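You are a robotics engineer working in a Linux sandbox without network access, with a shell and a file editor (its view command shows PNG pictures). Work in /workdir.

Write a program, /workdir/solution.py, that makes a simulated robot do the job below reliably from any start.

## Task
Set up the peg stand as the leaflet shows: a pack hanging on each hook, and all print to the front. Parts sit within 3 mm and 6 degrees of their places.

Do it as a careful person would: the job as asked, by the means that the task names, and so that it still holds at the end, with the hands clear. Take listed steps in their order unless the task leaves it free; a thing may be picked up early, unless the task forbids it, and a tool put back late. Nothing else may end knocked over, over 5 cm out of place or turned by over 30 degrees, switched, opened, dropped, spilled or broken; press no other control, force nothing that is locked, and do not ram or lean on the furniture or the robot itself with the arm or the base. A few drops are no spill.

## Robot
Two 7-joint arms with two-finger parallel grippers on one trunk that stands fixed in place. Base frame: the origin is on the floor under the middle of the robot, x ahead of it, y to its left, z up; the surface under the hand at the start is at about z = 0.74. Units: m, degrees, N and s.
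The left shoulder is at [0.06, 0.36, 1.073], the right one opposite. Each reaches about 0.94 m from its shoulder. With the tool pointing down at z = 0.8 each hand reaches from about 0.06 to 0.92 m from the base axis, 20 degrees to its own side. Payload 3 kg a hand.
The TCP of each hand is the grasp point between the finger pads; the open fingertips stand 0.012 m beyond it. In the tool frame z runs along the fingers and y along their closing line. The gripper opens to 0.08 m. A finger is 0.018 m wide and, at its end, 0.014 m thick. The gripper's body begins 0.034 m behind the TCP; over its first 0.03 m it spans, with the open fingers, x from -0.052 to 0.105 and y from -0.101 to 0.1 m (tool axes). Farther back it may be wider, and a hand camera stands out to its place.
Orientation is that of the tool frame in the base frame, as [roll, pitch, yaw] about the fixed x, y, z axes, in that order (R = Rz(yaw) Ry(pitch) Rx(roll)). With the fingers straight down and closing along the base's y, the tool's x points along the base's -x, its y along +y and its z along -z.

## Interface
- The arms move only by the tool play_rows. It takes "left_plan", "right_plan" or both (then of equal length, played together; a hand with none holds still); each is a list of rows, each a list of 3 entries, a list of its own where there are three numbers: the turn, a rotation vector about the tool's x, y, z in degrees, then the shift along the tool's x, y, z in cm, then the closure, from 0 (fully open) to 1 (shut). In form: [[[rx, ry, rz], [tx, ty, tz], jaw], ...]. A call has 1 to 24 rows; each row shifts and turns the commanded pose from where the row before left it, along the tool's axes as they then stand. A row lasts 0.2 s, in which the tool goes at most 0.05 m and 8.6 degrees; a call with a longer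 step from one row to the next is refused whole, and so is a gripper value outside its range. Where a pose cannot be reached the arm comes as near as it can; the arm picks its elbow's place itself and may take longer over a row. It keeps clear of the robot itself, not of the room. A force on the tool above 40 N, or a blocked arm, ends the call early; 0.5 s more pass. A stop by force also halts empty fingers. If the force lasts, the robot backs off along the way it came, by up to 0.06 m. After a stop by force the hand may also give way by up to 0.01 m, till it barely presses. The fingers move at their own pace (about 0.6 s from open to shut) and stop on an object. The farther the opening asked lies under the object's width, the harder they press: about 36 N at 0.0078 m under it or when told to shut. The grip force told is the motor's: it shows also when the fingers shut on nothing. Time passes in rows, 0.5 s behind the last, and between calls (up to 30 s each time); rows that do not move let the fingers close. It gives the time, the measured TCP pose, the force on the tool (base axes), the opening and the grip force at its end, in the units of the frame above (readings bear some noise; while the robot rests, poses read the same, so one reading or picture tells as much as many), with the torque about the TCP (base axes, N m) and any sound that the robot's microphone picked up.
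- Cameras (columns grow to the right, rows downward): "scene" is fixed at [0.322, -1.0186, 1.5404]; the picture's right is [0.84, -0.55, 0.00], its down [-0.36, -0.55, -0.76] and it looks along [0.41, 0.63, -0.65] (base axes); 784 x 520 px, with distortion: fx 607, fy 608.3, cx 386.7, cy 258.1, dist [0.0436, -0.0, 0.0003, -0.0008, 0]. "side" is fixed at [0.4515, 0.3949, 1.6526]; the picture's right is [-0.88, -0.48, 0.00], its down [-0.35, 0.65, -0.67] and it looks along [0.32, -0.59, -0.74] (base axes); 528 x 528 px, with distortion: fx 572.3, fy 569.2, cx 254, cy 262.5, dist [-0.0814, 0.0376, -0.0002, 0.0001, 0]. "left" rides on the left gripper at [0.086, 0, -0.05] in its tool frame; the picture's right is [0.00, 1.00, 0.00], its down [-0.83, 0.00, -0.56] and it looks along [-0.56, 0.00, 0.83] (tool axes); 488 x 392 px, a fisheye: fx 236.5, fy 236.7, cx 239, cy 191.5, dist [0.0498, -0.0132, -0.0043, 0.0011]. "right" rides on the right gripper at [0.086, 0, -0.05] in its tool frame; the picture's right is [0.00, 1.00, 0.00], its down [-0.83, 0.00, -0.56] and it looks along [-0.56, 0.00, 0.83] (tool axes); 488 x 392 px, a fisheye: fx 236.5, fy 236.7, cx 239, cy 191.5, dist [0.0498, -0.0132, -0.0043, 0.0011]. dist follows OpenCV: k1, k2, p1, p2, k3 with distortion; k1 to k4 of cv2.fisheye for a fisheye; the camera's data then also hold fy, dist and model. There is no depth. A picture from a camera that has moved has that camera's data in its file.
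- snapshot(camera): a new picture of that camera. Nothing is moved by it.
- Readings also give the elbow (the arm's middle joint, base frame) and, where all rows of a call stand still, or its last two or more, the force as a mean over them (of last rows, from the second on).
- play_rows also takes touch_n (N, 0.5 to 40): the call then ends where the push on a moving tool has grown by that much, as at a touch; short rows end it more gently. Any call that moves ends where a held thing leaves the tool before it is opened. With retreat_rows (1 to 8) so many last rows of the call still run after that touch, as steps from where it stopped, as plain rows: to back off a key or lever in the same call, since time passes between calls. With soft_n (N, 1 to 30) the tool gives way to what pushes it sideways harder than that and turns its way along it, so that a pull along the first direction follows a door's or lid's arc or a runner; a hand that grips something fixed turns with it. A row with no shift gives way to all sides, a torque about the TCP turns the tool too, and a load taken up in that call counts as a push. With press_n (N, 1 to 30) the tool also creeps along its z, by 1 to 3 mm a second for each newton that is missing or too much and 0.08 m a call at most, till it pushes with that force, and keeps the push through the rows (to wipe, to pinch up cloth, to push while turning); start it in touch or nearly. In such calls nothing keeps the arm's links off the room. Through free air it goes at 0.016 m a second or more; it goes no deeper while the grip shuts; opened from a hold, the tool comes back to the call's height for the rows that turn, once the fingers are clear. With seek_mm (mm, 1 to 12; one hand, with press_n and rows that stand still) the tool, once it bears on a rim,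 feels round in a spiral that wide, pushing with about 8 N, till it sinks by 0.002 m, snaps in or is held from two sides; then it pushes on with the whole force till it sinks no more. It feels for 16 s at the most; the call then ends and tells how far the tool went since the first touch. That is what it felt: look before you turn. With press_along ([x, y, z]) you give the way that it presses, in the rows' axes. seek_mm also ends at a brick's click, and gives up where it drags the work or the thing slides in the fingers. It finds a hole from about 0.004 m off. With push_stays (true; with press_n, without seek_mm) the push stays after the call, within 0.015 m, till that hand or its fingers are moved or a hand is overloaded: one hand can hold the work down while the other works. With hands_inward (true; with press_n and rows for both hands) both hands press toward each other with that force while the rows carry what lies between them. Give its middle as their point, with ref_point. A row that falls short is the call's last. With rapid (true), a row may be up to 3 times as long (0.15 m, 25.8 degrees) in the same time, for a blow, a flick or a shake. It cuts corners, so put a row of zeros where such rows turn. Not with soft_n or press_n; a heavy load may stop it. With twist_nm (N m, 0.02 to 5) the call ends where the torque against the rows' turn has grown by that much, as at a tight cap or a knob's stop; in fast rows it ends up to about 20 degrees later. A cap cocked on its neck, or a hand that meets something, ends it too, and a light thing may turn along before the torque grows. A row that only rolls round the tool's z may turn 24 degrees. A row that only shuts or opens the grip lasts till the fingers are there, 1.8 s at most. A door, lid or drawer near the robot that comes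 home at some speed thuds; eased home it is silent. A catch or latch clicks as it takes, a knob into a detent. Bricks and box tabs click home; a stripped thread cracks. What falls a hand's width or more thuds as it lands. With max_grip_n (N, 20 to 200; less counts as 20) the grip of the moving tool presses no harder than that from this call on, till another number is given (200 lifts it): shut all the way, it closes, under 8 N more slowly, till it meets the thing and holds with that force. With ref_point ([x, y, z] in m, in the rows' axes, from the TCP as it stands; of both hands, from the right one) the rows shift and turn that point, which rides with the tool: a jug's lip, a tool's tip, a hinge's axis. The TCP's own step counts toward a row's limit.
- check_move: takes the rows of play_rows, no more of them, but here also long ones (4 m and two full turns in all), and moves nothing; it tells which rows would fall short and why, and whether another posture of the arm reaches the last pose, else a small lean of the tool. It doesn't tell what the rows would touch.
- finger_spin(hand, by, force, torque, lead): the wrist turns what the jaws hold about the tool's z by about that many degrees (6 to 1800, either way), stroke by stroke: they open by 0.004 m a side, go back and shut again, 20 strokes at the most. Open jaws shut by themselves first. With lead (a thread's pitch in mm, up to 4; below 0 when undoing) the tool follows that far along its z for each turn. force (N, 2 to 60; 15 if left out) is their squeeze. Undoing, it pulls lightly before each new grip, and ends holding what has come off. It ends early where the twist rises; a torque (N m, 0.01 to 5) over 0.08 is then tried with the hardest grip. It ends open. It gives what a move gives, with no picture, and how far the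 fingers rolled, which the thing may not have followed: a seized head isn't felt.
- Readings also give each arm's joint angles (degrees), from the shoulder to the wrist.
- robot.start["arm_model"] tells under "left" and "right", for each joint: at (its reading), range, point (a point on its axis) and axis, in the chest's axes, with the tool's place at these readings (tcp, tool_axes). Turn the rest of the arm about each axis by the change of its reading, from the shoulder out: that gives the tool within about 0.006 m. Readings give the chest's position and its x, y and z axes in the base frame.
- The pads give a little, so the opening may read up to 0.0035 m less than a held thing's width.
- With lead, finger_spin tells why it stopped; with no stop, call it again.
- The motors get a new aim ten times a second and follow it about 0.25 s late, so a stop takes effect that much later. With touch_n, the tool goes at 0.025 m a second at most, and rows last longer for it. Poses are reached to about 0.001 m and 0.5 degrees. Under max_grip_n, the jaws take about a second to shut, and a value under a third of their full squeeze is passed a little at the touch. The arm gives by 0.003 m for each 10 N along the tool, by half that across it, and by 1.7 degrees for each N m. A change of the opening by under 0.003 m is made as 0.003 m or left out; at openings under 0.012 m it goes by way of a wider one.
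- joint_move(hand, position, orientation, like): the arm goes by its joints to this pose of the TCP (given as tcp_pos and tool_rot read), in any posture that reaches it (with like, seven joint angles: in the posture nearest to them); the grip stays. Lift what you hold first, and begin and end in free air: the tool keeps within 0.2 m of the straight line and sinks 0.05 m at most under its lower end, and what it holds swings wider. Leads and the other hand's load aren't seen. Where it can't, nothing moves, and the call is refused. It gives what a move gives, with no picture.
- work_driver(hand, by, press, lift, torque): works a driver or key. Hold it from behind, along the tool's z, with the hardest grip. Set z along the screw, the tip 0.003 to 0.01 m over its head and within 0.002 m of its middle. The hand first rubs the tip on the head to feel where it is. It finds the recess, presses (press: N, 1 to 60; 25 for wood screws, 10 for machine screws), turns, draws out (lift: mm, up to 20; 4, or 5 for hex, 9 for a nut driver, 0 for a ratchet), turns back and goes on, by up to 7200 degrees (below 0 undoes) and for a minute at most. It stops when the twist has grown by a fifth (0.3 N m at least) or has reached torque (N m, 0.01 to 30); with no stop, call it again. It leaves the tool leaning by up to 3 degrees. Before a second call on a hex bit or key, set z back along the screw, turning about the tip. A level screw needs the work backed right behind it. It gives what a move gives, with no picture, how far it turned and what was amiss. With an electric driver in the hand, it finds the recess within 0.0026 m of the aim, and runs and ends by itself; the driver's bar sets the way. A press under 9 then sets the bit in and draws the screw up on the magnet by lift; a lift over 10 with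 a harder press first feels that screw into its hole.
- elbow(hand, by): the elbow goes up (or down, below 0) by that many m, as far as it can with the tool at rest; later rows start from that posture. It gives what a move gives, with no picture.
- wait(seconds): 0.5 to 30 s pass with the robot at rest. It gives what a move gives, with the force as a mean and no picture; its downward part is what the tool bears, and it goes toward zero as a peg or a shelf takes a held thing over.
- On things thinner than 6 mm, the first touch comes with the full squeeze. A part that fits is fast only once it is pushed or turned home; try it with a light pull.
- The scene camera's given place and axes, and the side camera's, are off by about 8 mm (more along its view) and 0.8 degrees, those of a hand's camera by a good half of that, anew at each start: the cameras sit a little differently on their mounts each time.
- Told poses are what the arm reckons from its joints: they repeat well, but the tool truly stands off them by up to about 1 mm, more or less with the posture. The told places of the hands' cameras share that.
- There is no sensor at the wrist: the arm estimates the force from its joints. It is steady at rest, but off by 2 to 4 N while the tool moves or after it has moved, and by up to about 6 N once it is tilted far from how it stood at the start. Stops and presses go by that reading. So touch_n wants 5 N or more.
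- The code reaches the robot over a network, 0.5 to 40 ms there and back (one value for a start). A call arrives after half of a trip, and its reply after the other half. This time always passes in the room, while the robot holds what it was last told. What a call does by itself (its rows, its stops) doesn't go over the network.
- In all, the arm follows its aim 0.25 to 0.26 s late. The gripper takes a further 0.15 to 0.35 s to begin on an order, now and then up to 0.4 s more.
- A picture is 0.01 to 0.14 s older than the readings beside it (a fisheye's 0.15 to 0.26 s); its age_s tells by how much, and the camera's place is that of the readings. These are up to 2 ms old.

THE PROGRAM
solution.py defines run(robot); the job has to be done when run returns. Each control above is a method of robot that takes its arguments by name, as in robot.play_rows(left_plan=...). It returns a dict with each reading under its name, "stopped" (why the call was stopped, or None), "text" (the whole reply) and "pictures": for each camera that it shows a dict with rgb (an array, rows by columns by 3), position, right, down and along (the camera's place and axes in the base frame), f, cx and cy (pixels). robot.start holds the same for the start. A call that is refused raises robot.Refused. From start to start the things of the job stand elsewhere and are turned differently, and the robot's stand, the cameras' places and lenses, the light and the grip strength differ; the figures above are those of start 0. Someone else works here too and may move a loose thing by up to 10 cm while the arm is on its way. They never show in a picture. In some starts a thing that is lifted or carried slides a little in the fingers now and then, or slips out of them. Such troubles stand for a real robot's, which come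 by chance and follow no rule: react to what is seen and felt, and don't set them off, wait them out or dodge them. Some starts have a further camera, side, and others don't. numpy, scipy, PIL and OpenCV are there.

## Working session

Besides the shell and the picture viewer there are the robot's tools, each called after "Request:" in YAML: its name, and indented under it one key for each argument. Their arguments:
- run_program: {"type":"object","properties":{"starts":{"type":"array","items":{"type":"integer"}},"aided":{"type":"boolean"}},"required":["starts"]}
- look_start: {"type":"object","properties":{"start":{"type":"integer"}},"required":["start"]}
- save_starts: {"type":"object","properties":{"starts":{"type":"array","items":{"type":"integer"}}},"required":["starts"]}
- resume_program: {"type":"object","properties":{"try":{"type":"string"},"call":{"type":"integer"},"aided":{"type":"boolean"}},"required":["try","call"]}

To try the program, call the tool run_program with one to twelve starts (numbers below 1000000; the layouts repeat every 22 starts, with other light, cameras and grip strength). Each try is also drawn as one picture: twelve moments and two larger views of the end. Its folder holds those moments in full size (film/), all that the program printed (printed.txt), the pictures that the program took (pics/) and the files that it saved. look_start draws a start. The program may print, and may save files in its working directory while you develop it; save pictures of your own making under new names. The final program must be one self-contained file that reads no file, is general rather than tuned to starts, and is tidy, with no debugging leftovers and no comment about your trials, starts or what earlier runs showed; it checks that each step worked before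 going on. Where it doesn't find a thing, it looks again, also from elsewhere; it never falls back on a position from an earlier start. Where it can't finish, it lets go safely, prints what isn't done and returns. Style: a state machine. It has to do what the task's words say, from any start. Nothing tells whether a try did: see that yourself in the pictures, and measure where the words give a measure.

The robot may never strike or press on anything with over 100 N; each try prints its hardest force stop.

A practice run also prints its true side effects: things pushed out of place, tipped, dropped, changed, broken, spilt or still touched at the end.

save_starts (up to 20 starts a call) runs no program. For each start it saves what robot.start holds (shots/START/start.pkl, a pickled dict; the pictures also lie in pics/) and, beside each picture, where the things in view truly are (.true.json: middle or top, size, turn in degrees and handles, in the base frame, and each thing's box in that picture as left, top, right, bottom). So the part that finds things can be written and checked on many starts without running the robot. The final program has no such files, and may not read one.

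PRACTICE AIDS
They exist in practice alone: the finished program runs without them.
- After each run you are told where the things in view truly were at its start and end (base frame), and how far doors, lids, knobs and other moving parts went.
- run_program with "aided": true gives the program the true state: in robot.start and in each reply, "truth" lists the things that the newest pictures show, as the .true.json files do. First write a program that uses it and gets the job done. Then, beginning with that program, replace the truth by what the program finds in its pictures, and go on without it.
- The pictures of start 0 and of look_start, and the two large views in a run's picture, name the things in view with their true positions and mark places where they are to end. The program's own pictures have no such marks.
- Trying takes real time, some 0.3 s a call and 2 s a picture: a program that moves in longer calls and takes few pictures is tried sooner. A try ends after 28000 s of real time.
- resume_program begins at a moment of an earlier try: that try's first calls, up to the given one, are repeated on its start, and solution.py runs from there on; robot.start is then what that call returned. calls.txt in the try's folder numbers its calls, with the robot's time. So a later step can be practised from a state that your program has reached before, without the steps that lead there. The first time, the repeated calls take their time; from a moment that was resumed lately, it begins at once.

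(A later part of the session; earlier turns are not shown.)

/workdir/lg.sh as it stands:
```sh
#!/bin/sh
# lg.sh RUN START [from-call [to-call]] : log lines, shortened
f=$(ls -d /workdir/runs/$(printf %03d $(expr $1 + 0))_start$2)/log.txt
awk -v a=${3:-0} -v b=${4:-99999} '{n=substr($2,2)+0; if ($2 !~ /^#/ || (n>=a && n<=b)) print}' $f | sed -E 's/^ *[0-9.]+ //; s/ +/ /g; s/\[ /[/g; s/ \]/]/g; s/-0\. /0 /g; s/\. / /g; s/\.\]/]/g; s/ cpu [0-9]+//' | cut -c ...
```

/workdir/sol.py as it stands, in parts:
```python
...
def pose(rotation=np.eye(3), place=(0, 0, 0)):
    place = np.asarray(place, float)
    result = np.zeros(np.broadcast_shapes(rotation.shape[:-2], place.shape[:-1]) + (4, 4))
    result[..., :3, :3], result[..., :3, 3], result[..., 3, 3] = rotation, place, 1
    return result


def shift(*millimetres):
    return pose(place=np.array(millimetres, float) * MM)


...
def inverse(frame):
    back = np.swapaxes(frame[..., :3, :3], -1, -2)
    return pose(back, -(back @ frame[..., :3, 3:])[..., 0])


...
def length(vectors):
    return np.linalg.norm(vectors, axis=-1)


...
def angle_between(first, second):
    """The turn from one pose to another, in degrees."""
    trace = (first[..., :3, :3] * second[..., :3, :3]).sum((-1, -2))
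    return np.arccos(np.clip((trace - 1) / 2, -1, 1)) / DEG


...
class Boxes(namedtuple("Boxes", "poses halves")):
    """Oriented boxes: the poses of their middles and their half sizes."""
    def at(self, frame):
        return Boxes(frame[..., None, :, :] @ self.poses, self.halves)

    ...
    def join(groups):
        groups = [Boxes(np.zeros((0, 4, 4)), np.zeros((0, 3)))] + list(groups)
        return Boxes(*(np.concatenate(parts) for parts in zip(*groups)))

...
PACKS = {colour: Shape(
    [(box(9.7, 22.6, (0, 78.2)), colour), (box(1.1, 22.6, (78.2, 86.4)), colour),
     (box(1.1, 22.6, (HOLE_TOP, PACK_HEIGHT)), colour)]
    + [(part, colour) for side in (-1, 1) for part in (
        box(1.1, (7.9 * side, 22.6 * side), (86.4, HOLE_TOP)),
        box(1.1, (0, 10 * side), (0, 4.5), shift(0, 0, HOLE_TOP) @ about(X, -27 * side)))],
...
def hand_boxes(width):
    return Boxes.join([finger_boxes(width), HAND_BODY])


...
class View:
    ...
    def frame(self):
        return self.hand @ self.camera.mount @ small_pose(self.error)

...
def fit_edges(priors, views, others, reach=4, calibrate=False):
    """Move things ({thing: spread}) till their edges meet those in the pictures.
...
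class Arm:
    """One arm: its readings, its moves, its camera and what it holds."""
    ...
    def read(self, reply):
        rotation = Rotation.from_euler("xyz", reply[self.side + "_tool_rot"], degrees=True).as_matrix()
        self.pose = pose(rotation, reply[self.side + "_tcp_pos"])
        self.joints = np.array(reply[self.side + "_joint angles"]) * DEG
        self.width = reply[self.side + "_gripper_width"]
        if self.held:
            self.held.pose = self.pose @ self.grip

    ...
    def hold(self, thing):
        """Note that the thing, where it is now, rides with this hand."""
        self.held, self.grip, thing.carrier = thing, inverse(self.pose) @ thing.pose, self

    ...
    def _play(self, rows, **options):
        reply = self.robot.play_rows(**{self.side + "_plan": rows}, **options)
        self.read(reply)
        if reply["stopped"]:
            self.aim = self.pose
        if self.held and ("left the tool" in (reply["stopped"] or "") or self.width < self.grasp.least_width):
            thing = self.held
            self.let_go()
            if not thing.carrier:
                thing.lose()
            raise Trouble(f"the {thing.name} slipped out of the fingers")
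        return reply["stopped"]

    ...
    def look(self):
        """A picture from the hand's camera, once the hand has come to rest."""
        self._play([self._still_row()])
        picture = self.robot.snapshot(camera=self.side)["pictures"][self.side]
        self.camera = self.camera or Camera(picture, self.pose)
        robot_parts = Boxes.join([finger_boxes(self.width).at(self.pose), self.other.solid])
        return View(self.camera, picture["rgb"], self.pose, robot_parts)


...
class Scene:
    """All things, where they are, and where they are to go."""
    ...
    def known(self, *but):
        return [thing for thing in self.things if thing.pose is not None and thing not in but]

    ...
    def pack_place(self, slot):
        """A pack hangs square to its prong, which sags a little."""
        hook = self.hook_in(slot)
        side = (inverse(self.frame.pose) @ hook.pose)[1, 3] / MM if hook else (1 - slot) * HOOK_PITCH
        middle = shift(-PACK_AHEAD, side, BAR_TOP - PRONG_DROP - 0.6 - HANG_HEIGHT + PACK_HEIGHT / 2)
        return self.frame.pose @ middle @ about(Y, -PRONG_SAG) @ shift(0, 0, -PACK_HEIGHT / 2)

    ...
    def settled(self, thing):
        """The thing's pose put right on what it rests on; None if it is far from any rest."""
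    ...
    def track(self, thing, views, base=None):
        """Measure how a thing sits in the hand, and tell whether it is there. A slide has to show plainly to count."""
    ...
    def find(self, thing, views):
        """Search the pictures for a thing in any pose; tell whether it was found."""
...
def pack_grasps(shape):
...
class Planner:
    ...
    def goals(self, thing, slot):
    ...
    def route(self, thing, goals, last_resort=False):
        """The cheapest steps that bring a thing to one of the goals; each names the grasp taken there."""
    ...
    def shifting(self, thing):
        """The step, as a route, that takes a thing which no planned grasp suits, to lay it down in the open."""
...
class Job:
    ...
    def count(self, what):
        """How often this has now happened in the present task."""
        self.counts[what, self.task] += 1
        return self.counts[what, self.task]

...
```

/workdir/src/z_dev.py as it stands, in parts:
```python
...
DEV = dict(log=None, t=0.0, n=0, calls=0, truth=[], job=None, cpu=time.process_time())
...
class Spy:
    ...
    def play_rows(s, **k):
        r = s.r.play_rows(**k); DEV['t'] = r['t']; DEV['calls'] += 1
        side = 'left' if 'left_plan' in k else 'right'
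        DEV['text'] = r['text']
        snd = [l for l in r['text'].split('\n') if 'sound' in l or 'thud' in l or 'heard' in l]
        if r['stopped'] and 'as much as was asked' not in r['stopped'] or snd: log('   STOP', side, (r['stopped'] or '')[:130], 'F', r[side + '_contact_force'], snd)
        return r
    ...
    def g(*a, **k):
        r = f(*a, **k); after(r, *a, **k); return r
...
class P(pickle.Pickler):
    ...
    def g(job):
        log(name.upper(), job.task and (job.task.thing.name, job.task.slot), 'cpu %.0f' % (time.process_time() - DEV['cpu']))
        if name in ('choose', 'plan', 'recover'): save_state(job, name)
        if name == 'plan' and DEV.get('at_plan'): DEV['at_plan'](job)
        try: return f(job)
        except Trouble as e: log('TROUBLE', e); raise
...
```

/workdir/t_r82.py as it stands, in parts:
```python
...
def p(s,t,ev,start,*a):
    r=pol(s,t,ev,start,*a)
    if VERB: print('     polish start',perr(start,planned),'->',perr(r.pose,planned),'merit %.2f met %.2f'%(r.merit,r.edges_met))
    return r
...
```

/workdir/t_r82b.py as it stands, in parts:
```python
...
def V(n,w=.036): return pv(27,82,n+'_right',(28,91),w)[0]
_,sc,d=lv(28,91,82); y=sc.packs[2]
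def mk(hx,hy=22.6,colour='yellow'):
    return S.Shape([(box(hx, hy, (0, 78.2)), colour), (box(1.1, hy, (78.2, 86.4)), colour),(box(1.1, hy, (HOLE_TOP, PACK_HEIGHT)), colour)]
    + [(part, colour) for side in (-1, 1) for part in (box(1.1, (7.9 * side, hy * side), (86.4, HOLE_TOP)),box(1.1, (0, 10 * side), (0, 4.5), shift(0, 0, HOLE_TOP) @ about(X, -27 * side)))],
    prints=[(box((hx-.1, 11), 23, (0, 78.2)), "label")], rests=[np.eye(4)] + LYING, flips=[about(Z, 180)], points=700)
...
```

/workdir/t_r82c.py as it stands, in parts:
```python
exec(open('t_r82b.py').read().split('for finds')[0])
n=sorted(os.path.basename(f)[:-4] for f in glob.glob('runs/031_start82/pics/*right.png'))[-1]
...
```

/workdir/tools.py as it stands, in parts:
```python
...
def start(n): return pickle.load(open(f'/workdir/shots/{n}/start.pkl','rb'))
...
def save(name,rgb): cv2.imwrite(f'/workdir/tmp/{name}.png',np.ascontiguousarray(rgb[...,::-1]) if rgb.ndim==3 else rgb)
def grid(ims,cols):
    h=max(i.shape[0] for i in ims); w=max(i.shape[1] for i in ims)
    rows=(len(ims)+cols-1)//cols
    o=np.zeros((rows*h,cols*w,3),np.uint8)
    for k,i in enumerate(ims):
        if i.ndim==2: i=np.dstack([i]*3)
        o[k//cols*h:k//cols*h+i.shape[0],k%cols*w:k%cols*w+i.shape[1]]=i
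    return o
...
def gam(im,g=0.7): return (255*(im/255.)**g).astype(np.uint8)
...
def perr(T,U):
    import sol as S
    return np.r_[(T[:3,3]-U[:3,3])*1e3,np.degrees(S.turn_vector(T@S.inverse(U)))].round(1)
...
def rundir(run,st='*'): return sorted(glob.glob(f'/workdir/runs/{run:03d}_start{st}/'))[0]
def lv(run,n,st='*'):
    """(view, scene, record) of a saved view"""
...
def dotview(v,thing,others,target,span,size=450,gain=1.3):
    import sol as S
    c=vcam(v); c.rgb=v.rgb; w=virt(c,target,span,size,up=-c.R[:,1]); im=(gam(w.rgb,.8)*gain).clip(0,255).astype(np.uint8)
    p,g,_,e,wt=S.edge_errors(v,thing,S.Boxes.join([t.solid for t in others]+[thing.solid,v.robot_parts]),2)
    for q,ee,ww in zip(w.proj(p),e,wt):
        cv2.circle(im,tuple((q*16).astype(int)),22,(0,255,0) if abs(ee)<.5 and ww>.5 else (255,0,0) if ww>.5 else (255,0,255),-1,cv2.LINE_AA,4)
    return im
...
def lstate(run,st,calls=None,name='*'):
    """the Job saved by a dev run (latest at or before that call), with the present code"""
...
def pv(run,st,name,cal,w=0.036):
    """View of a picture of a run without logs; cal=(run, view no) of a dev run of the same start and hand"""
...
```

View /workdir/tmp/a.png

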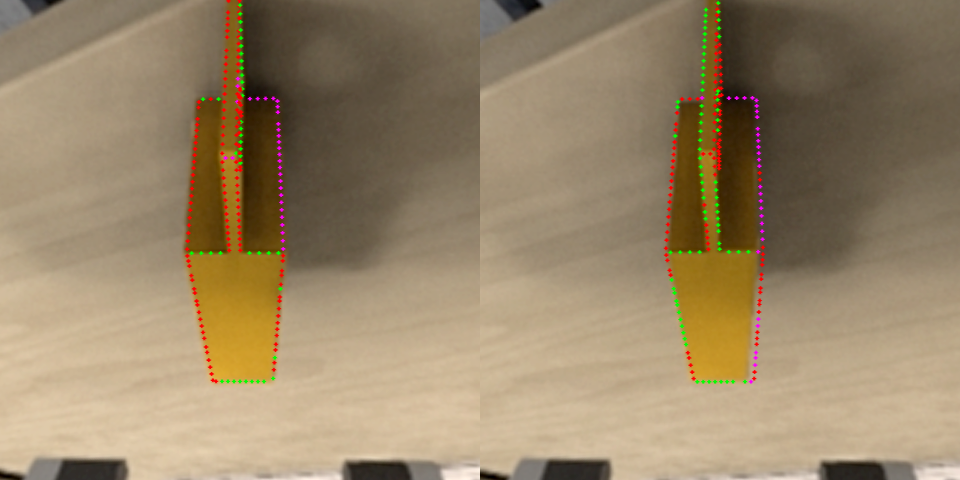

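```bash
cd /workdir && sed -n 604,640p runs/027_start82/calls.txt | sed 's/play_rows/p/; s/snapshot/S/' | tr '\n' ';'; cat > solution.py <<'EOF'
def run(robot):
    print([l for l in robot.start["text"].split("\n") if not l.startswith(("left","chest"))])
EOF
```

```text
604 918.2 s p;605 918.9 s p;606 919.0 s S;607 920.4 s p;608 922.3 s p;609 923.0 s p;610 923.1 s S;611 924.4 s p;612 926.2 s p;613 929.4 s p;614 932.8 s p;615 933.5 s p;616 933.5 s S;617 938.1 s p;618 938.8 s p;619 938.8 s S;620 944.7 s p;621 948.2 s p;622 949.0 s p;623 949.0 s S;624 950.4 s p;625 952.4 s p;626 953.1 s p;627 953.1 s S;628 954.5 s p;629 956.2 s p;630 957.0 s p;631 957.0 s S;632 958.6 s p;633 960.3 s p;634 963.1 s p;635 971.0 s p;636 972.7 s p;637 976.0 s p;638 976.8 s p;639 976.8 s S;640 981.8 s p;
```

Request:
resume_program:
  try: "027_start82"
  call: 633

```text
start 82: the program ran to its end; ended at 961 s after 0 calls; force stops 0; side effects: ps pack yellow is still touched; picture: runs/032_start82/film.png
truly, at the start (base frame, m): display hook middle [0.68, 0.215, 0.785], turned -90.0 degrees; pack of hair pins middle [0.726, -0.608, 0.793], turned -96.0 degrees; display hook middle [0.68, 0.15, 0.785], turned -90.0 degrees; pack of hair ties middle [0.711, -0.36, 0.793], turned 169.0 degrees; display hook middle [0.68, 0.085, 0.785], turned -90.0 degrees; pack of hair clips middle [0.657, -0.617, 0.793], turned 57.0 degrees; header board middle [0.845, 0.18, 0.781], turned -90.0 degrees; peg stand frame middle [0.76, -0.15, 0.848], turned -90.0 degrees
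truly, at the end (base frame, m): display hook middle [0.77, -0.065, 0.899], turned -90.0 degrees; pack of hair pins middle [0.765, -0.066, 0.839], turned -90.0 degrees; display hook middle [0.77, -0.15, 0.899], turned -90.0 degrees; pack of hair ties middle [0.764, -0.15, 0.839], turned -90.0 degrees; display hook middle [0.77, -0.235, 0.9], turned -90.0 degrees; pack of hair clips middle [0.559, -0.371, 0.762], turned -115.0 degrees; header board middle [0.845, 0.18, 0.781], turned -90.0 degrees; peg stand frame middle [0.76, -0.15, 0.848], turned -90.0 degrees
['t: 960.7', 'right_tcp_pos: [0.5705, -0.3748, 0.7734]', 'right_tool_rot: [-177.3, -25.1, 154.9]', 'right_contact_force: [-0.3, 1.1, 0.7]', 'right_mean force: [-0.25, 1.25, 0.72]', 'right_torque: [0.04, 0.11, 0.2]', 'right_gripper_width: 0.0176', 'right_finger_force: 22.5', 'right_joint angles: [133.3, -47.3, -135.6, 113.0, -29.5, 60.7, 40.3]', 'right_elbow: [0.289, -0.518, 1.2439]', "right joints allow a turn about the tool's z of: [90.0, -270.0]"]
```

```bash
cd /workdir && sed -n 656,720p runs/027_start82/calls.txt | sed 's/play_rows/p/; s/snapshot/S/; s/ s / /' | tr '\n' ';'
```

```text
656 1009.5 p;657 1010.3 p;658 1010.3 S;659 1012.0 p;660 1013.5 p;661 1016.3 p;662 1024.2 p;663 1028.8 p;664 1033.7 p;665 1034.4 p;666 1035.2 p;667 1035.2 S;668 1036.0 p;669 1036.0 S;670 1039.1 p;671 1041.4 p;672 1043.0 p;673 1045.9 p;674 1046.7 p;675 1046.7 S;676 1047.5 p;677 1047.5 S;678 1053.0 p;679 1054.2 p;680 1059.7 p;681 1060.7 p;682 1061.4 p;683 1061.5 S;684 1062.9 p;685 1064.8 p;686 1065.6 p;687 1065.6 S;688 1067.0 p;689 1068.5 p;690 1069.3 p;691 1069.3 S;692 1070.9 p;693 1072.9 p;694 1074.7 p;695 1077.8 p;696 1080.3 p;697 1081.1 p;698 1081.1 S;699 1086.8 p;700 1087.5 p;701 1087.6 S;702 1090.4 p;703 1093.8 p;704 1094.5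 p;705 1094.5 S;706 1096.0 p;707 1097.9 p;708 1098.6 p;709 1098.7 S;710 1100.2 p;711 1101.7 p;712 1102.4 p;713 1102.5 S;714 1104.1 p;715 1105.7 p;716 1108.6 p;717 1113.5 p;718 1115.2 p;719 1117.1 p;720 1117.9 p;
```

Request:
resume_program:
  try: "027_start82"
  call: 693

```text
start 82: the program ran to its end; ended at 1062 s after 0 calls; force stops 0; side effects: none; picture: runs/033_start82/film.png
truly, at the start (base frame, m): display hook middle [0.68, 0.215, 0.785], turned -90.0 degrees; pack of hair pins middle [0.726, -0.608, 0.793], turned -96.0 degrees; display hook middle [0.68, 0.15, 0.785], turned -90.0 degrees; pack of hair ties middle [0.711, -0.36, 0.793], turned 169.0 degrees; display hook middle [0.68, 0.085, 0.785], turned -90.0 degrees; pack of hair clips middle [0.657, -0.617, 0.793], turned 57.0 degrees; header board middle [0.845, 0.18, 0.781], turned -90.0 degrees; peg stand frame middle [0.76, -0.15, 0.848], turned -90.0 degrees
truly, at the end (base frame, m): display hook middle [0.77, -0.066, 0.899], turned -90.0 degrees; pack of hair pins middle [0.765, -0.066, 0.839], turned -90.0 degrees; display hook middle [0.77, -0.15, 0.899], turned -90.0 degrees; pack of hair ties middle [0.765, -0.15, 0.839], turned -90.0 degrees; display hook middle [0.771, -0.236, 0.9], turned -90.0 degrees; pack of hair clips middle [0.653, -0.412, 0.749], turned 160.0 degrees; header board middle [0.845, 0.18, 0.781], turned -90.0 degrees; peg stand frame middle [0.761, -0.15, 0.848], turned -90.0 degrees
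['t: 1061.9', 'right_tcp_pos: [0.6548, -0.5197, 0.9931]', 'right_tool_rot: [106.6, 36.0, -19.6]', 'right_contact_force: [1.5, 0.7, 1.9]', 'right_mean force: [1.31, 0.81, 2.06]', 'right_torque: [0.16, 0.08, 0.21]', 'right_gripper_width: 0.0', 'right_finger_force: 16.1', 'right_joint angles: [137.1, -82.2, -94.6, 84.4, -129.8, 154.2, -176.9]', 'right_elbow: [0.346, -0.513, 1.1089]', "right joints allow a turn about the tool's z of: [310.0, -40.0]"]
```

```bash
cd /workdir && cat > t_r82d.py <<'EOF'
exec(open('t_r82b.py').read().split('hs=[')[0])
import itertools
def mk2(hx,hy):
    s=mk(hx,hy); return s
hys=[19.5,20.5,21.3,22,22.6,23.2]; hxs=[7.6,8.3,9,9.7,10.3]
sh={(a,b):mk2(a,b) for a,b in [(9,b) for b in hys]+[(a,22.6) for a in hxs]}
print(hys,hxs)
for finds,w in ((['589','594','598'],.061),(['690','693','697','702','706','710'],.061),(['736','740','744'],.061),(['751','754','758','762','766'],.061),(['775','778','781'],.061),(['838','841','830'],.036)):
    y.pose=None; y.last_pose=None; y.shape=S.PACKS['yellow']
    vs=[V(n,w) for n in finds]; sc.find(y,vs); planned=y.pose; out={}
    for k,y.shape in sh.items():
        y.pose=planned; y.pose=sc.settled(y) if sc.settled(y) is not None else planned
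        out[k]=S.fit_edges({y:S.STILL},vs,sc.known(),4)[y]
    print(finds,np.round([out[9,b] for b in hys],2),np.round([out[a,22.6] for a in hxs],2))
ims=[]
for n in '598 710 719 727 744 751 766 822'.split():
    im=gam(cv2.imread('runs/027_start82/pics/%s_right.png'%n)[...,::-1]).copy(); cv2.putText(im,n,(5,20),0,.6,(0,255,0),2); ims.append(im[:,40:-40])
save('a',grid(ims,4))
EOF
python3 t_r82d.py
```

```text
[19.5, 20.5, 21.3, 22, 22.6, 23.2] [7.6, 8.3, 9, 9.7, 10.3]
['589', '594', '598'] [0.56 0.63 0.72 0.82 0.84 0.75] [0.71 0.73 0.84 0.86 0.71]
['690', '693', '697', '702', '706', '710'] [0.67 0.66 0.92 0.9  0.76 0.66] [0.74 0.75 0.76 0.75 0.73]
['736', '740', '744'] [0.46 0.65 0.71 0.62 0.47 0.45] [0.51 0.51 0.47 0.54 0.5 ]
['751', '754', '758', '762', '766'] [0.56 0.72 0.76 0.66 0.57 0.55] [0.51 0.57 0.57 0.53 0.49]
['775', '778', '781'] [0.79 0.81 0.79 0.79 0.76 0.74] [0.68 0.73 0.76 0.7  0.67]
['838', '841', '830'] [0.65 0.67 0.67 0.63 0.62 0.62] [0.42 0.6  0.62 0.63 0.43]
```

View /workdir/tmp/a.png

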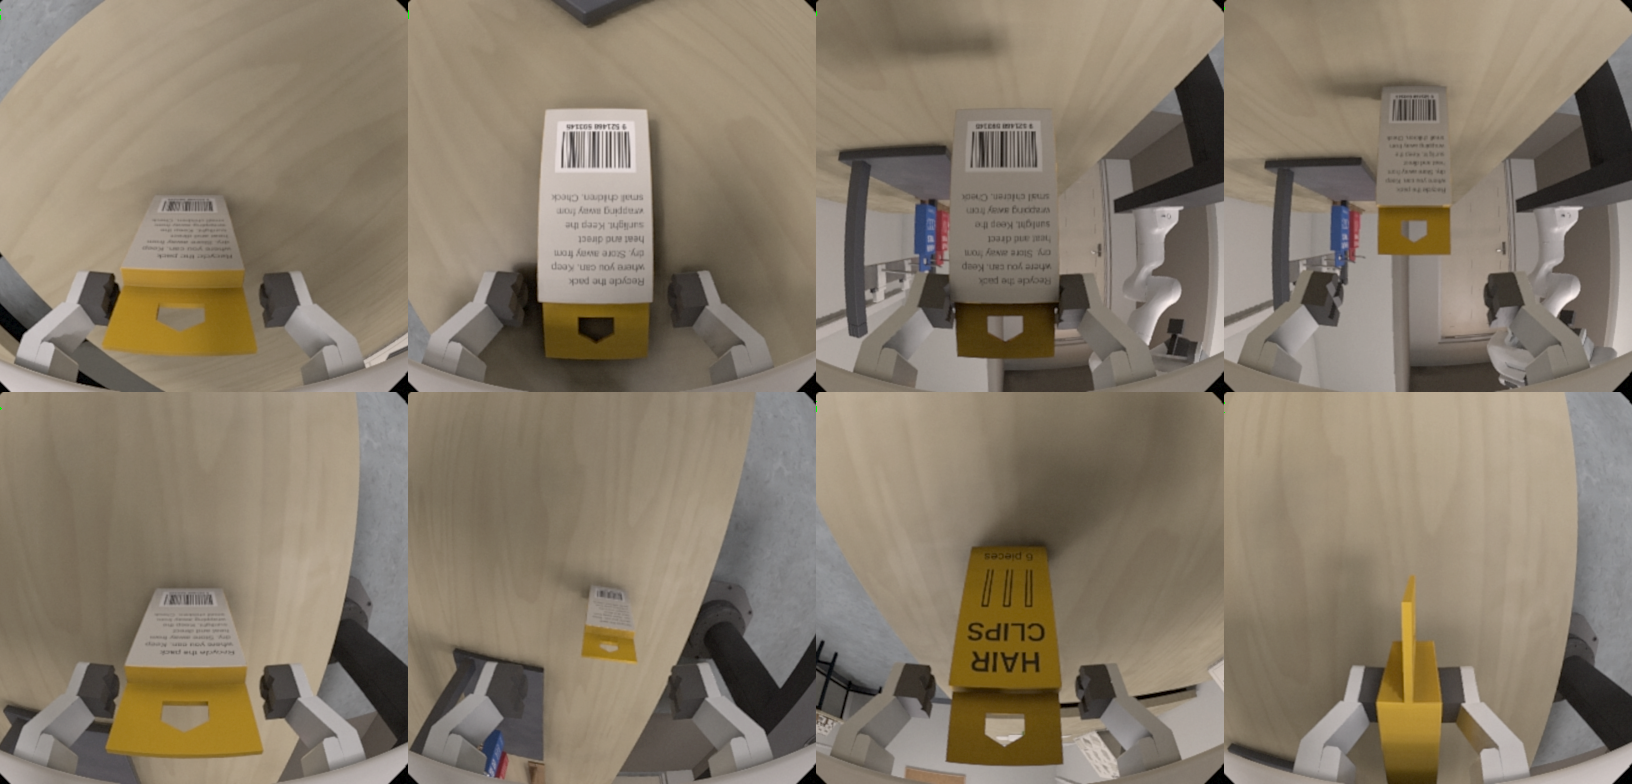

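```bash
cd /workdir && sed -n 548,556p runs/027_start82/calls.txt | tr '\n' ';'; grep -B0 "^028_start82\|^028_start92" tmp/packw.txt | tr '\n' ';'; awk '{s[$1]=s[$1]" "$3*1000} END{for(k in s) print k,s[k]}' tmp/packw.txt | grep " 4[23]\(\.\| \|$\)" | sort; cat > solution.py <<'EOF'
def run(robot):
    def rep(n,r): print(n,r['right_gripper_width'],r['right_finger_force'],r['stopped'])
    z=[0,0,0]
    def jaws(w,**k): rep(w,robot.play_rows(right_plan=[[z,z,1-w/80]]*3,**k))
    for w in (44.5,44,44,44,43.5,43.5,43,43,43,43):
        jaws(w,max_grip_n=20); robot.play_rows(right_plan=[[z,z,1-55/80]]*3)
    jaws(43,max_grip_n=20)
    rep('lift',robot.play_rows(right_plan=[[z,[0,0,-.4],1-43/80]]*8))
    rep('down',robot.play_rows(right_plan=[[z,[0,0,.4],1-43/80]]*8))
    jaws(61)
EOF
```

```text
548 812.7 s play_rows;549 813.5 s play_rows;550 813.5 s snapshot;551 814.8 s play_rows;552 816.9 s play_rows;553 819.6 s play_rows;554 825.0 s play_rows;555 826.7 s play_rows;556 828.2 s play_rows;028_start82 #192 0.0434;028_start82 #220 0.0428;028_start82 #265 0.0442;028_start82 #306 0.0423;028_start92 #187 0.0450;028_start92 #228 0.0459;028_start92 #255 0.0216;028_start92 #283 0.0444;028_start92 #308 0.0447;028_start92 #342 0.0447;028_start92 #390 0.0450;012_start10  44.7 44.1 43.5 43.5 43.2 43.5 43.2 42.9 42.9 42.9 42.9 42.9 42.9 42.9 43.5 42.9
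021_start39  44.6 44.6 44.6 45 45 45 19.5 19.5 19.5 45 44.6 44 44.3 44 43.7 43.7 44.6
028_start82  43.4 42.8 44.2 42.3
```

Request:
resume_program:
  try: "027_start82"
  call: 551

```text
start 82: the program ran to its end; ended at 852 s after 24 calls; force stops 0; side effects: none; picture: runs/034_start82/film.png
truly, at the start (base frame, m): display hook middle [0.68, 0.215, 0.785], turned -90.0 degrees; pack of hair pins middle [0.726, -0.608, 0.793], turned -96.0 degrees; display hook middle [0.68, 0.15, 0.785], turned -90.0 degrees; pack of hair ties middle [0.711, -0.36, 0.793], turned 169.0 degrees; display hook middle [0.68, 0.085, 0.785], turned -90.0 degrees; pack of hair clips middle [0.657, -0.617, 0.793], turned 57.0 degrees; header board middle [0.845, 0.18, 0.781], turned -90.0 degrees; peg stand frame middle [0.76, -0.15, 0.848], turned -90.0 degrees
truly, at the end (base frame, m): display hook middle [0.77, -0.065, 0.899], turned -90.0 degrees; pack of hair pins middle [0.765, -0.066, 0.839], turned -90.0 degrees; display hook middle [0.77, -0.15, 0.899], turned -90.0 degrees; pack of hair ties middle [0.764, -0.15, 0.839], turned -90.0 degrees; display hook middle [0.77, -0.235, 0.9], turned -90.0 degrees; pack of hair clips middle [0.657, -0.616, 0.793], turned 57.0 degrees; header board middle [0.845, 0.18, 0.781], turned -90.0 degrees; leaflet middle [1.095, -0.477, 0.873], turned -94.0 degrees
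44.5 0.0456 2.4 None
44 0.0454 4.2 None
44 0.0454 4.6 None
44 0.0454 4.3 None
43.5 0.0454 4.6 None
43.5 0.0454 4.5 None
43 0.0454 6.3 None
43 0.0454 6.4 None
43 0.0454 6.1 None
43 0.0454 6.1 None
43 0.0454 6.1 None
lift 0.0454 6.1 None
down 0.0454 6.0 None
61 0.0613 0.1 None
```

```bash
cd /workdir && cat > solution.py <<'EOF'
def run(robot):
    out=[]
    def rep(n,r): out.append('%s: %.1f %.1f %s'%(n,r['right_gripper_width']*1e3,r['right_finger_force'],r['stopped'] or ''))
    z=[0,0,0]
    def jaws(w,**k): rep(w,robot.play_rows(right_plan=[[z,z,1-w/80]]*3,**k))
    for w in (42,42,41.5,41.5,41,41,41,40.5,40.5,40,40,40,39.5,39.5,39,39,38,38,41,41):
        jaws(w,max_grip_n=20); robot.play_rows(right_plan=[[z,z,1-61/80]]*3)
    rep('away',robot.play_rows(right_plan=[[z,[0,0,-1],1-61/80]]*7))
    jaws(41,max_grip_n=20); jaws(36); jaws(15.5); jaws(0); jaws(61)
    print(' | '.join(out))
EOF
```

```text
(no output)
```

Request:
resume_program:
  try: "027_start82"
  call: 551

```text
start 82: the program ran to its end; ended at 889 s after 46 calls; force stops 0; side effects: none; picture: runs/035_start82/film.png
truly, at the start (base frame, m): display hook middle [0.68, 0.215, 0.785], turned -90.0 degrees; pack of hair pins middle [0.726, -0.608, 0.793], turned -96.0 degrees; display hook middle [0.68, 0.15, 0.785], turned -90.0 degrees; pack of hair ties middle [0.711, -0.36, 0.793], turned 169.0 degrees; display hook middle [0.68, 0.085, 0.785], turned -90.0 degrees; pack of hair clips middle [0.657, -0.617, 0.793], turned 57.0 degrees; header board middle [0.845, 0.18, 0.781], turned -90.0 degrees; peg stand frame middle [0.76, -0.15, 0.848], turned -90.0 degrees
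truly, at the end (base frame, m): display hook middle [0.77, -0.065, 0.899], turned -90.0 degrees; pack of hair pins middle [0.765, -0.066, 0.839], turned -90.0 degrees; display hook middle [0.77, -0.15, 0.899], turned -90.0 degrees; pack of hair ties middle [0.764, -0.15, 0.839], turned -90.0 degrees; display hook middle [0.77, -0.235, 0.9], turned -90.0 degrees; pack of hair clips middle [0.657, -0.615, 0.793], turned 57.0 degrees; header board middle [0.845, 0.18, 0.781], turned -90.0 degrees; leaflet middle [1.095, -0.477, 0.873], turned -94.0 degrees
42: 45.1 8.7  | 42: 45.1 9.1  | 41.5: 45.1 10.5  | 41.5: 45.1 10.0  | 41: 45.1 10.2  | 41: 45.1 10.4  | 41: 45.1 10.8  | 40.5: 44.8 13.1  | 40.5: 44.8 12.5  | 40: 44.8 13.4  | 40: 44.8 12.7  | 40: 44.8 12.5  | 39.5: 44.8 13.0  | 39.5: 44.8 13.0  | 39: 44.5 13.1  | 39: 44.5 13.6  | 38: 43.7 17.5  | 38: 43.7 16.6  | 41: 44.2 8.4  | 41: 44.2 8.7  | away: 61.0 0.0  | 41: 41.2 0.0  | 36: 36.1 0.0  | 15.5: 15.1 0.0  | 0: 0.0 17.4  | 61: 60.8 0.0
```

```bash
cd /workdir && ./lg.sh 28 92 186 235 | grep "follow\|route\|jaws" | cut -c1-150 | head -20; cat > t_r92.py <<'EOF'
from tools import *
import sol as S, types
R,L=int(sys.argv[1]),int(sys.argv[2])
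def V(n,w): return pv(27,92,n,(28,R if 'right' in n else L),w)[0]
_,sc,d=lv(28,R,92); b=sc.packs[1]
b.pose=None
vs=[V(n+'_right',.061) for n in ('243','248','252')]; sc.find(b,vs); 
hand=vs[-1].hand@S.shift(0,0,0); print('found',b.pose[:3,3])
# the grasp that was made
gs=S.pack_grasps(b.shape); g=min(gs,key=lambda g:S.length((b.pose@g.pose-hand)[:3,3])*1e3+S.angle_between(b.pose@g.pose,hand)); print(g.pose.round(3), perr(b.pose@g.pose,hand))
pol=S.Scene._polish
def p(s,t,ev,start,*a):
    r=pol(s,t,ev,start,*a)
    if VERB: print('     polish start',perr(start,before),'->',perr(r.pose,before),'merit %.2f met %.2f'%(r.merit,r.edges_met))
    return r
S.Scene._polish=p; VERB=1
ims=[]
arm=S.Arm.__new__(S.Arm); arm.grasp=g; arm.grip=S.inverse(g.pose); arm.held=b; b.carrier=arm
for r,l in (('261_right','263_left'),('265_right','267_left'),('271_right','274_left')):
    vr,vl=V(r,.045),V(l,.08); vl.robot_parts=S.Boxes.join([vl.robot_parts,S.hand_boxes(.045).at(vr.hand)])
    arm.pose=vr.hand; before=b.pose=arm.pose@arm.grip
    ok=sc.track(b,[vr,vl]); print(r,ok,perr(b.pose,before)); arm.hold(b)
    ims.append(dotview(vr,b,sc.known(b),b.middle,.17,480))
save('a',grid(ims,3))
EOF
python3 - <<'EOF'
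from tools import *
for n in range(48,62):
    d=pickle.load(open(rundir(28,92)+'v%03d.pkl'%n,'rb')); print(n,d['side'],d['held'][5:8].count(True),end='; ')
EOF
```

```text
#187 jaws right 0 {'max_grip_n': 20} -> 0.045 F [1 0.2 -0.6]
#188 route prong lean0 right 
#195 follow red pack [52, 53] True [1.91, 1.91] moved [0.4 -0.7 -0.5 0 -0.5 -0.6] ERR [0.2 -1.2 -0.3] yaw -0.7 tilt 1.7/1
#199 follow red pack [54, 55] True [1.9, 1.92] moved [-0.1 0 -0.4 0 0 0] ERR [0.1 -1.2 -0.3] yaw -0.7 tilt 1.7/1
#205 follow red pack [56, 57] True [1.51, 1.12] moved [0.1 1.3 0.7 -0.2 0.1 0.9] ERR [-0.8 0.3 0.9] yaw -0.2 tilt 1.3/1
#213 follow red pack [58, 59] True [1.51, 1.52] moved [-0.1 0 -0.6 0.1 -0.2 -0.1] ERR [0.1 -2.5 0.2] yaw -0.0 tilt 1.4/1
#213 route origin lean9 right y[-5 0 82] from[-26 0 97] cam[-10 0 -3] | prong lean0 right 
#218 follow blue pack [60] True [1.73, 1.73] moved [-0.5 0.8 0.8 0.7 0 0.7] ERR [-1.7 -0.9 0.8] yaw -0.1 tilt 0.4/0
#222 follow blue pack [61, 60] True [1.78, 1.78] moved [0.1 -0.4 -0.1 0.1 0 -0.1] ERR [-1.7 -1.3 0.7] yaw -0.2 tilt 0.5/0
#226 follow blue pack [62, 61, 60] True [1.82] moved [-0.1 0.2 0 0.1 0 0] ERR [-1.8 -1.2 0.7] yaw -0.2 tilt 0.6/0
#228 jaws right 0 {'max_grip_n': 20} -> 0.0459 F [1.9 0.6 3.4]
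#229 route prong lean0 right 
48 left 0; 49 right 0; 50 right 0; 51 right 0; 52 right 1; 53 left 1; 54 right 1; 55 left 1; 56 right 1; 57 left 1; 58 right 0; 59 left 0; 60 right 0; 61 right 0; 
```

```bash
cd /workdir && sed -i 's/^arm=S.Arm.__new__(S.Arm); arm.grasp=g; arm.grip=S.inverse(g.pose); arm.held=b; b.carrier=arm/arm=S.Arm.__new__(S.Arm); arm.grasp=g; arm.pose=hand; b.pose=arm.clamped(b.pose); arm.hold(b)/' t_r92.py && python3 t_r92.py 60 59
```

```text
found [ 0.8  -0.55  0.74]
[[-0.97  0.    0.26 -0.01]
 [ 0.    1.    0.    0.  ]
 [-0.26  0.   -0.97  0.08]
 [ 0.    0.    0.    1.  ]] [-0.2 -0.   0.9  0.1  9.   0.1]
     polish start [0. 0. 0. 0. 0. 0.] -> [-1.3  1.2  0.   0.6  0.8  0. ] merit 0.98 met 0.41
     polish start [ -0.3   0.5 -22.2  -0.1  -0.2  -0.2] -> [ -0.9   1.5 -22.6   0.6   0.7   0.2] merit 1.88 met 0.74
     polish start [-1.4  1.7  0.1  0.8  0.7  0.1] -> [-1.5  1.1  0.1  0.6  0.7  0. ] merit 0.99 met 0.41
     polish start [ -0.3   2.1 -21.8   0.7  -0.5   0.2] -> [ -1.1   1.5 -22.5   0.6   0.7   0.2] merit 1.86 met 0.72
     polish start [ -0.7   2.1 -22.1   0.8   0.1  -0.1] -> [ -0.9   1.5 -22.6   0.6   0.7   0.2] merit 1.88 met 0.74
     polish start [  0.2   2.3 -22.1   0.9  -0.5   0.2] -> [ -0.9   1.5 -22.5   0.6   0.7   0.2] merit 1.87 met 0.74
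     polish start [  0.2   1.6 -22.9   0.5   0.3  -0.1] -> [ -0.4   1.5 -22.7   0.6   0.8   0.3] merit 1.88 met 0.75
     polish start [ -0.9   2.8 -22.    1.4   0.3   0.3] -> [ -0.8   1.5 -22.6   0.6   0.7   0.2] merit 1.88 met 0.74
     polish start [ -0.4   1.5 -22.7   0.3   1.1   0.5] -> [ -0.1   1.5 -22.7   0.6   0.9   0.4] merit 1.89 met 0.75
     polish start [  0.7   1.8 -23.2   0.8   0.2  -0.1] -> [ -0.2   1.5 -22.7   0.6   0.8   0.3] merit 1.89 met 0.75
     polish start [ -0.5   1.7 -23.5   0.6   1.8  -0.1] -> [  0.3   1.5 -22.9   0.6   0.9   0.4] merit 1.88 met 0.75
     polish start [  4.1   2.7 -16.9   1.   -8.1  -0. ] -> [  4.7   1.  -16.7   0.1  -8.3  -0.2] merit 1.28 met 0.28
     polish start [-19.4   2.4  -0.5   1.1  28.6   0.2] -> [-20.8   0.4   1.9  -0.1  29.7   0.2] merit 0.87 met 0.17
261_right True [-1.3  1.1 -0.   0.6  0.8  0.1]
     polish start [0. 0. 0. 0. 0. 0.] -> [-0.1 -0.1  0.1 -0.1  0.   0.1] merit 0.95 met 0.39
     polish start [  1.9   0.3 -22.6  -0.1  -1.3   0.2] -> [  0.5   0.3 -22.5   0.   -0.    0.2] merit 1.83 met 0.70
     polish start [-0.1  0.5  0.1  0.1 -0.1  0.2] -> [-0.2 -0.1  0.1 -0.1 -0.1  0. ] merit 0.96 met 0.39
     polish start [  1.    0.8 -21.7   0.   -1.4   0.2] -> [  0.1   0.3 -22.4   0.   -0.1   0.1] merit 1.82 met 0.68
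     polish start [  2.2   0.6 -21.6  -0.2  -2.2   0.2] -> [ -0.    0.3 -22.3   0.   -0.2   0.1] merit 1.81 met 0.67
     polish start [  0.7   0.7 -22.1   0.1  -0.8  -0.1] -> [  0.4   0.3 -22.5   0.   -0.    0.2] merit 1.83 met 0.69
     polish start [  1.7   0.6 -22.5  -0.   -1.   -0.1] -> [  0.6   0.3 -22.6   0.    0.    0.2] merit 1.83 met 0.70
     polish start [  1.5   0.2 -22.7  -0.2  -0.8   0.5] -> [  0.7   0.3 -22.6   0.1   0.    0.2] merit 1.84 met 0.70
     polish start [  0.5   1.7 -22.    0.9  -0.2   0.3] -> [  0.7   0.3 -22.6   0.1   0.    0.2] merit 1.84 met 0.70
     polish start [  1.1   0.4 -23.7  -0.1   0.9   0.1] -> [  1.6   0.3 -22.8   0.1   0.2   0.4] merit 1.84 met 0.70
     polish start [  0.3   0.8 -22.2  -0.3  -0.2   0.5] -> [  0.6   0.3 -22.6   0.    0.    0.2] merit 1.84 met 0.70
     polish start [ -1.3   0.6 -22.9  -0.1   2.3  -0.6] -> [  1.7   0.3 -22.8   0.1   0.2   0.4] merit 1.84 met 0.70
     polish start [  5.4   1.  -17.7  -0.   -8.3  -0. ] -> [  3.4   0.1 -18.1  -0.2  -6.7  -0.3] merit 1.36 met 0.31
265_right True [-0.   0.6  0.   0.2 -0.1  0.1]
     polish start [0. 0. 0. 0. 0. 0.] -> [ 0.5 -0.7 -1.4 -0.4 -0.4 -0.1] merit 0.89 met 0.33
     polish start [  1.6  -0.3 -22.5  -0.   -1.2   0. ] -> [  0.3  -0.7 -22.5  -0.2   0.    0. ] merit 1.75 met 0.64
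     polish start [ 0.6 -0.1 -1.5 -0.2 -0.5  0. ] -> [ 0.5 -0.7 -1.5 -0.4 -0.5 -0.1] merit 0.89 met 0.32
     polish start [  0.7  -1.2 -22.7  -0.6  -0.5  -0.1] -> [  0.4  -0.7 -22.5  -0.2   0.1   0. ] merit 1.76 met 0.64
     polish start [  0.1  -0.2 -22.4  -0.   -0.3   0.2] -> [  0.3  -0.7 -22.5  -0.2   0.    0. ] merit 1.75 met 0.64
     polish start [  0.3   0.  -22.3  -0.   -1.3   0.2] -> [ -0.4  -0.6 -22.   -0.2  -0.1  -0. ] merit 1.73 met 0.62
     polish start [  0.6  -0.5 -22.4  -0.3  -0.6  -0.5] -> [  0.3  -0.7 -22.5  -0.2   0.    0. ] merit 1.76 met 0.65
     polish start [  0.7   0.  -22.9   0.1   0.2  -0.8] -> [  1.   -0.7 -22.7  -0.1   0.2   0. ] merit 1.77 met 0.65
     polish start [  1.2  -0.1 -23.2  -0.1  -0.3  -0.2] -> [  0.8  -0.7 -22.6  -0.1   0.1   0. ] merit 1.77 met 0.65
     polish start [  0.5   0.3 -23.2   0.2   0.6  -0.6] -> [  1.3  -0.7 -22.8  -0.1   0.2   0. ] merit 1.76 met 0.64
     polish start [ -0.4   0.9 -21.8   0.4  -1.2  -0.1] -> [ -0.9  -0.6 -21.3  -0.2  -0.3  -0.1] merit 1.72 met 0.63
     polish start [  1.6  -0.5 -22.1  -0.7  -2.2   0. ] -> [ -0.8  -0.6 -21.5  -0.2  -0.2  -0. ] merit 1.73 met 0.65
     polish start [  0.    0.  -24.    0.2   7.9   0.1] -> [  5.3  -1.1 -26.2  -0.3   4.6  -0.2] merit 1.48 met 0.35
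271_right True [ 0.5  0.3 -0.5 -0.  -0.4  0.1]
```

View /workdir/tmp/a.png

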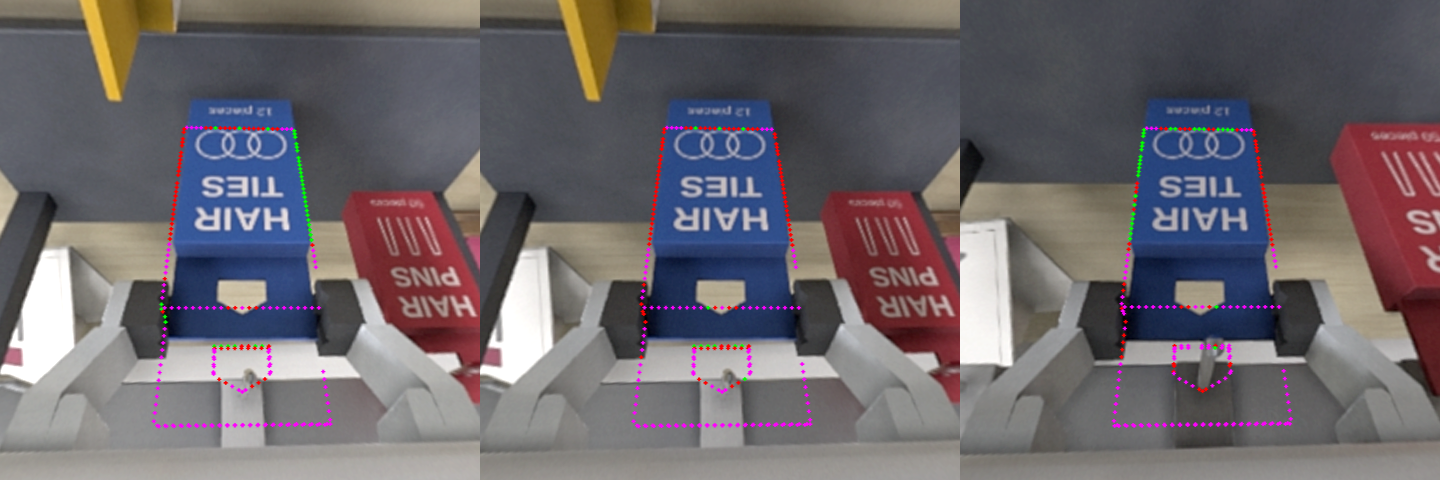

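```bash
cd /workdir && sed -n 116,130p tools.py; cat t_fall4.py; cat > t_r92b.py <<'EOF'
from tools import *
job,m=lstate(28,92,213,'plan') if False else (None,None)
r=lstate(28,92,213,'plan'); job=r[0] if isinstance(r,tuple) else r
S=sys.modules['devsol']; S.DEV['log']=sys.stdout
sc=job.scene; pl=job.planner; b=sc.packs[1]; y=sc.packs[2]
for a in job.skills.arms: print(a.side,a.pose[:3,3])
b.pose=sc.frame.pose@S.shift(-31,0,12)
print('as it was'); pl.route(b,pl.goals(b,1)); pl.shifting(b)
yp=y.pose
y.pose=None; print('without yellow'); pl.route(b,pl.goals(b,1))
y.pose=sc.pack_place(2); print('yellow hung'); pl.route(b,pl.goals(b,1))
EOF
python3 t_r92b.py 2>&1 | cut -c1-250
```

```text
def lstate(run,st,calls=None,name='*'):
    """the Job saved by a dev run (latest at or before that call), with the present code"""
    import importlib, types
    m=sys.modules.get('devsol')
    if m is None:
        m=sys.modules['devsol']=types.ModuleType('devsol'); exec(compile(open('/workdir/sol.py').read()+open('/workdir/src/z_dev.py').read(),'devsol','exec'),m.__dict__)
        m.DEV['log']=sys.stdout
    fs=[f for f in sorted(glob.glob(rundir(run,st)+'state_*_%s.bin'%name)) if calls is None or int(f.split('state_')[1][:4])<=calls]
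    job=m.load_state(open(fs[-1],'rb').read(),None); m.DEV['job']=job
    return m,job

def pv(run,st,name,cal,w=0.036):
    """View of a picture of a run without logs; cal=(run, view no) of a dev run of the same start and hand"""
    import sol as S
"""t_fall3.py kind seed n : things in random rests on the table/base; route, else shift + lay aside + route"""
import sys; sys.path.insert(0,'/workdir')
from tools import *
import time
kind=sys.argv[1]; rng=np.random.default_rng(int(sys.argv[2])); N=int(sys.argv[3]); C={}
def jobfor(run,st,slot):
    if (run,st,slot) not in C:
        for f in sorted(glob.glob(rundir(run,st)+'state_*_plan.bin')):
            S,job=lstate(run,st,int(f.split('state_')[1][:4]),'plan')
            if kind in job.task.thing.name and job.task.slot==slot and not job.task.thing.carrier: break
        C[run,st,slot]=S,job
    return C[run,st,slot]
n={}; MODE=sys.argv[4]
def desc(r): return '-'.join(s.site.kind[:4]+s.arm.side[0] for s in r)
for k in range(N):
    run,st=[(16,'1'),(16,'2'),(17,'12'),(17,'9')][rng.integers(4)]; slot=None if kind=='header' else int(rng.integers(3))
    S,job=jobfor(run,st,slot); S.DEV['job']=job; S.DEV['log']=open('/dev/null','w'); th=job.task.thing; sc=job.scene; pl=job.planner
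    for arm in job.skills.arms: arm.pose=S.PARKED[arm.side]; arm.joints=arm.kinematics.solve(arm.pose[None])[0][0]; arm.held=None
    th.carrier=None; F=sc.frame.pose[:3,3]
    while True:
        ri=rng.integers(len(th.shape.rests)); p=F+[rng.uniform(-.24,-.04),rng.uniform(-.15,.42),0]
        P=S.about(S.Z,rng.uniform(0,360))@th.shape.rests[ri]; mid=S.transform(P,th.shape.middle[None])[0]
        ok=False
        for z in (S.TABLE_Z+.0003,S.TABLE_Z+.0125):
            th.pose=S.moved(P,np.r_[p[:2]-mid[:2],z]); g=th.solid.clearance(S.Boxes.join(t.solid for t in sc.known(th)))[0]
            if g>0 and (z<S.TABLE_Z+.005 or g<.002 and sc.is_over_frame(th)): ok=True; break
        if ok and sc.table.margin(th.middle)>.02 and not (kind=='hook' and ri==0): break

    t=time.time(); txt='%d %s:%s slot %s rest %d rel %s'%(k,run,st,slot,ri,((th.middle-F)*1e3).round()[:2]); res=''
    for rounds in range(4):
        r=pl.route(th,pl.goals(*job.task),rounds>=2)
        if r: res+='route'; txt+=' '+desc(r); break
        d=pl.shifting(th)
        if not d: res+='NONE'; break
        d=d[0]; arm=d.arm; arm.grasp=d.grasp; arm.width=d.grasp.width; th.pose=d.site.way[-1]; arm.pose=th.pose@d.grasp.pose; arm.hold(th)
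        L=pl.lay_downs(arm); arm.held=th.carrier=None; arm.pose=S.PARKED[arm.side]; arm.width=.08
        if not L: res+='NOLAY'; break
        th.pose=S.moved(L[0].way[0],-.002*S.Z); th.pose=sc.settled(th) if sc.settled(th) is not None else th.pose; res+='shift-'; txt+=' shift%s w%.0f->%s'%(arm.side[0],d.grasp.width*1e3,th.middle[:2].round(2))
    n[res]=n.get(res,0)+1; print(txt,res,'%.0fs'%(time.time()-t),flush=True)
print(n)
Traceback (most recent call last):
  File "/workdir/t_r92b.py", line 5, in <module>
    sc=job.scene; pl=job.planner; b=sc.packs[1]; y=sc.packs[2]
       ^^^^^^^^^
AttributeError: module 'devsol' has no attribute 'scene'. Did you mean: 'Scene'?
```

```bash
cd /workdir && sed -i '2d; s/job=r\[0\] if isinstance(r,tuple) else r/job=r[1]/' t_r92b.py && cat >> t_r92b.py <<'EOF'
import itertools
for y.pose,nm in ((yp,'yellow in front'),(None,'no yellow'),(sc.pack_place(2),'yellow hung')):
    S.DEV['log']=open('/dev/null','w'); out=[]
    for x in (-60,-45,-31,-15):
        b.pose=sc.frame.pose@S.shift(x,0,12)
        out.append('route' if pl.route(b,pl.goals(b,1)) else 'shift' if pl.shifting(b) else 'NONE')
    print(nm,out)
EOF
python3 t_r92b.py 2>&1 | cut -c1-250
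```

```text
left [ 0.7 -0.   1. ]
right [ 0.7 -0.2  0.9]
as it was
   0.0 #0    route NONE
   0.0 #0    shifting None
without yellow
   0.0 #0    route NONE
yellow hung
   0.0 #0    route NONE
yellow in front ['route', 'shift', 'NONE', 'NONE']
no yellow ['route', 'shift', 'NONE', 'NONE']
yellow hung ['route', 'shift', 'NONE', 'NONE']
```

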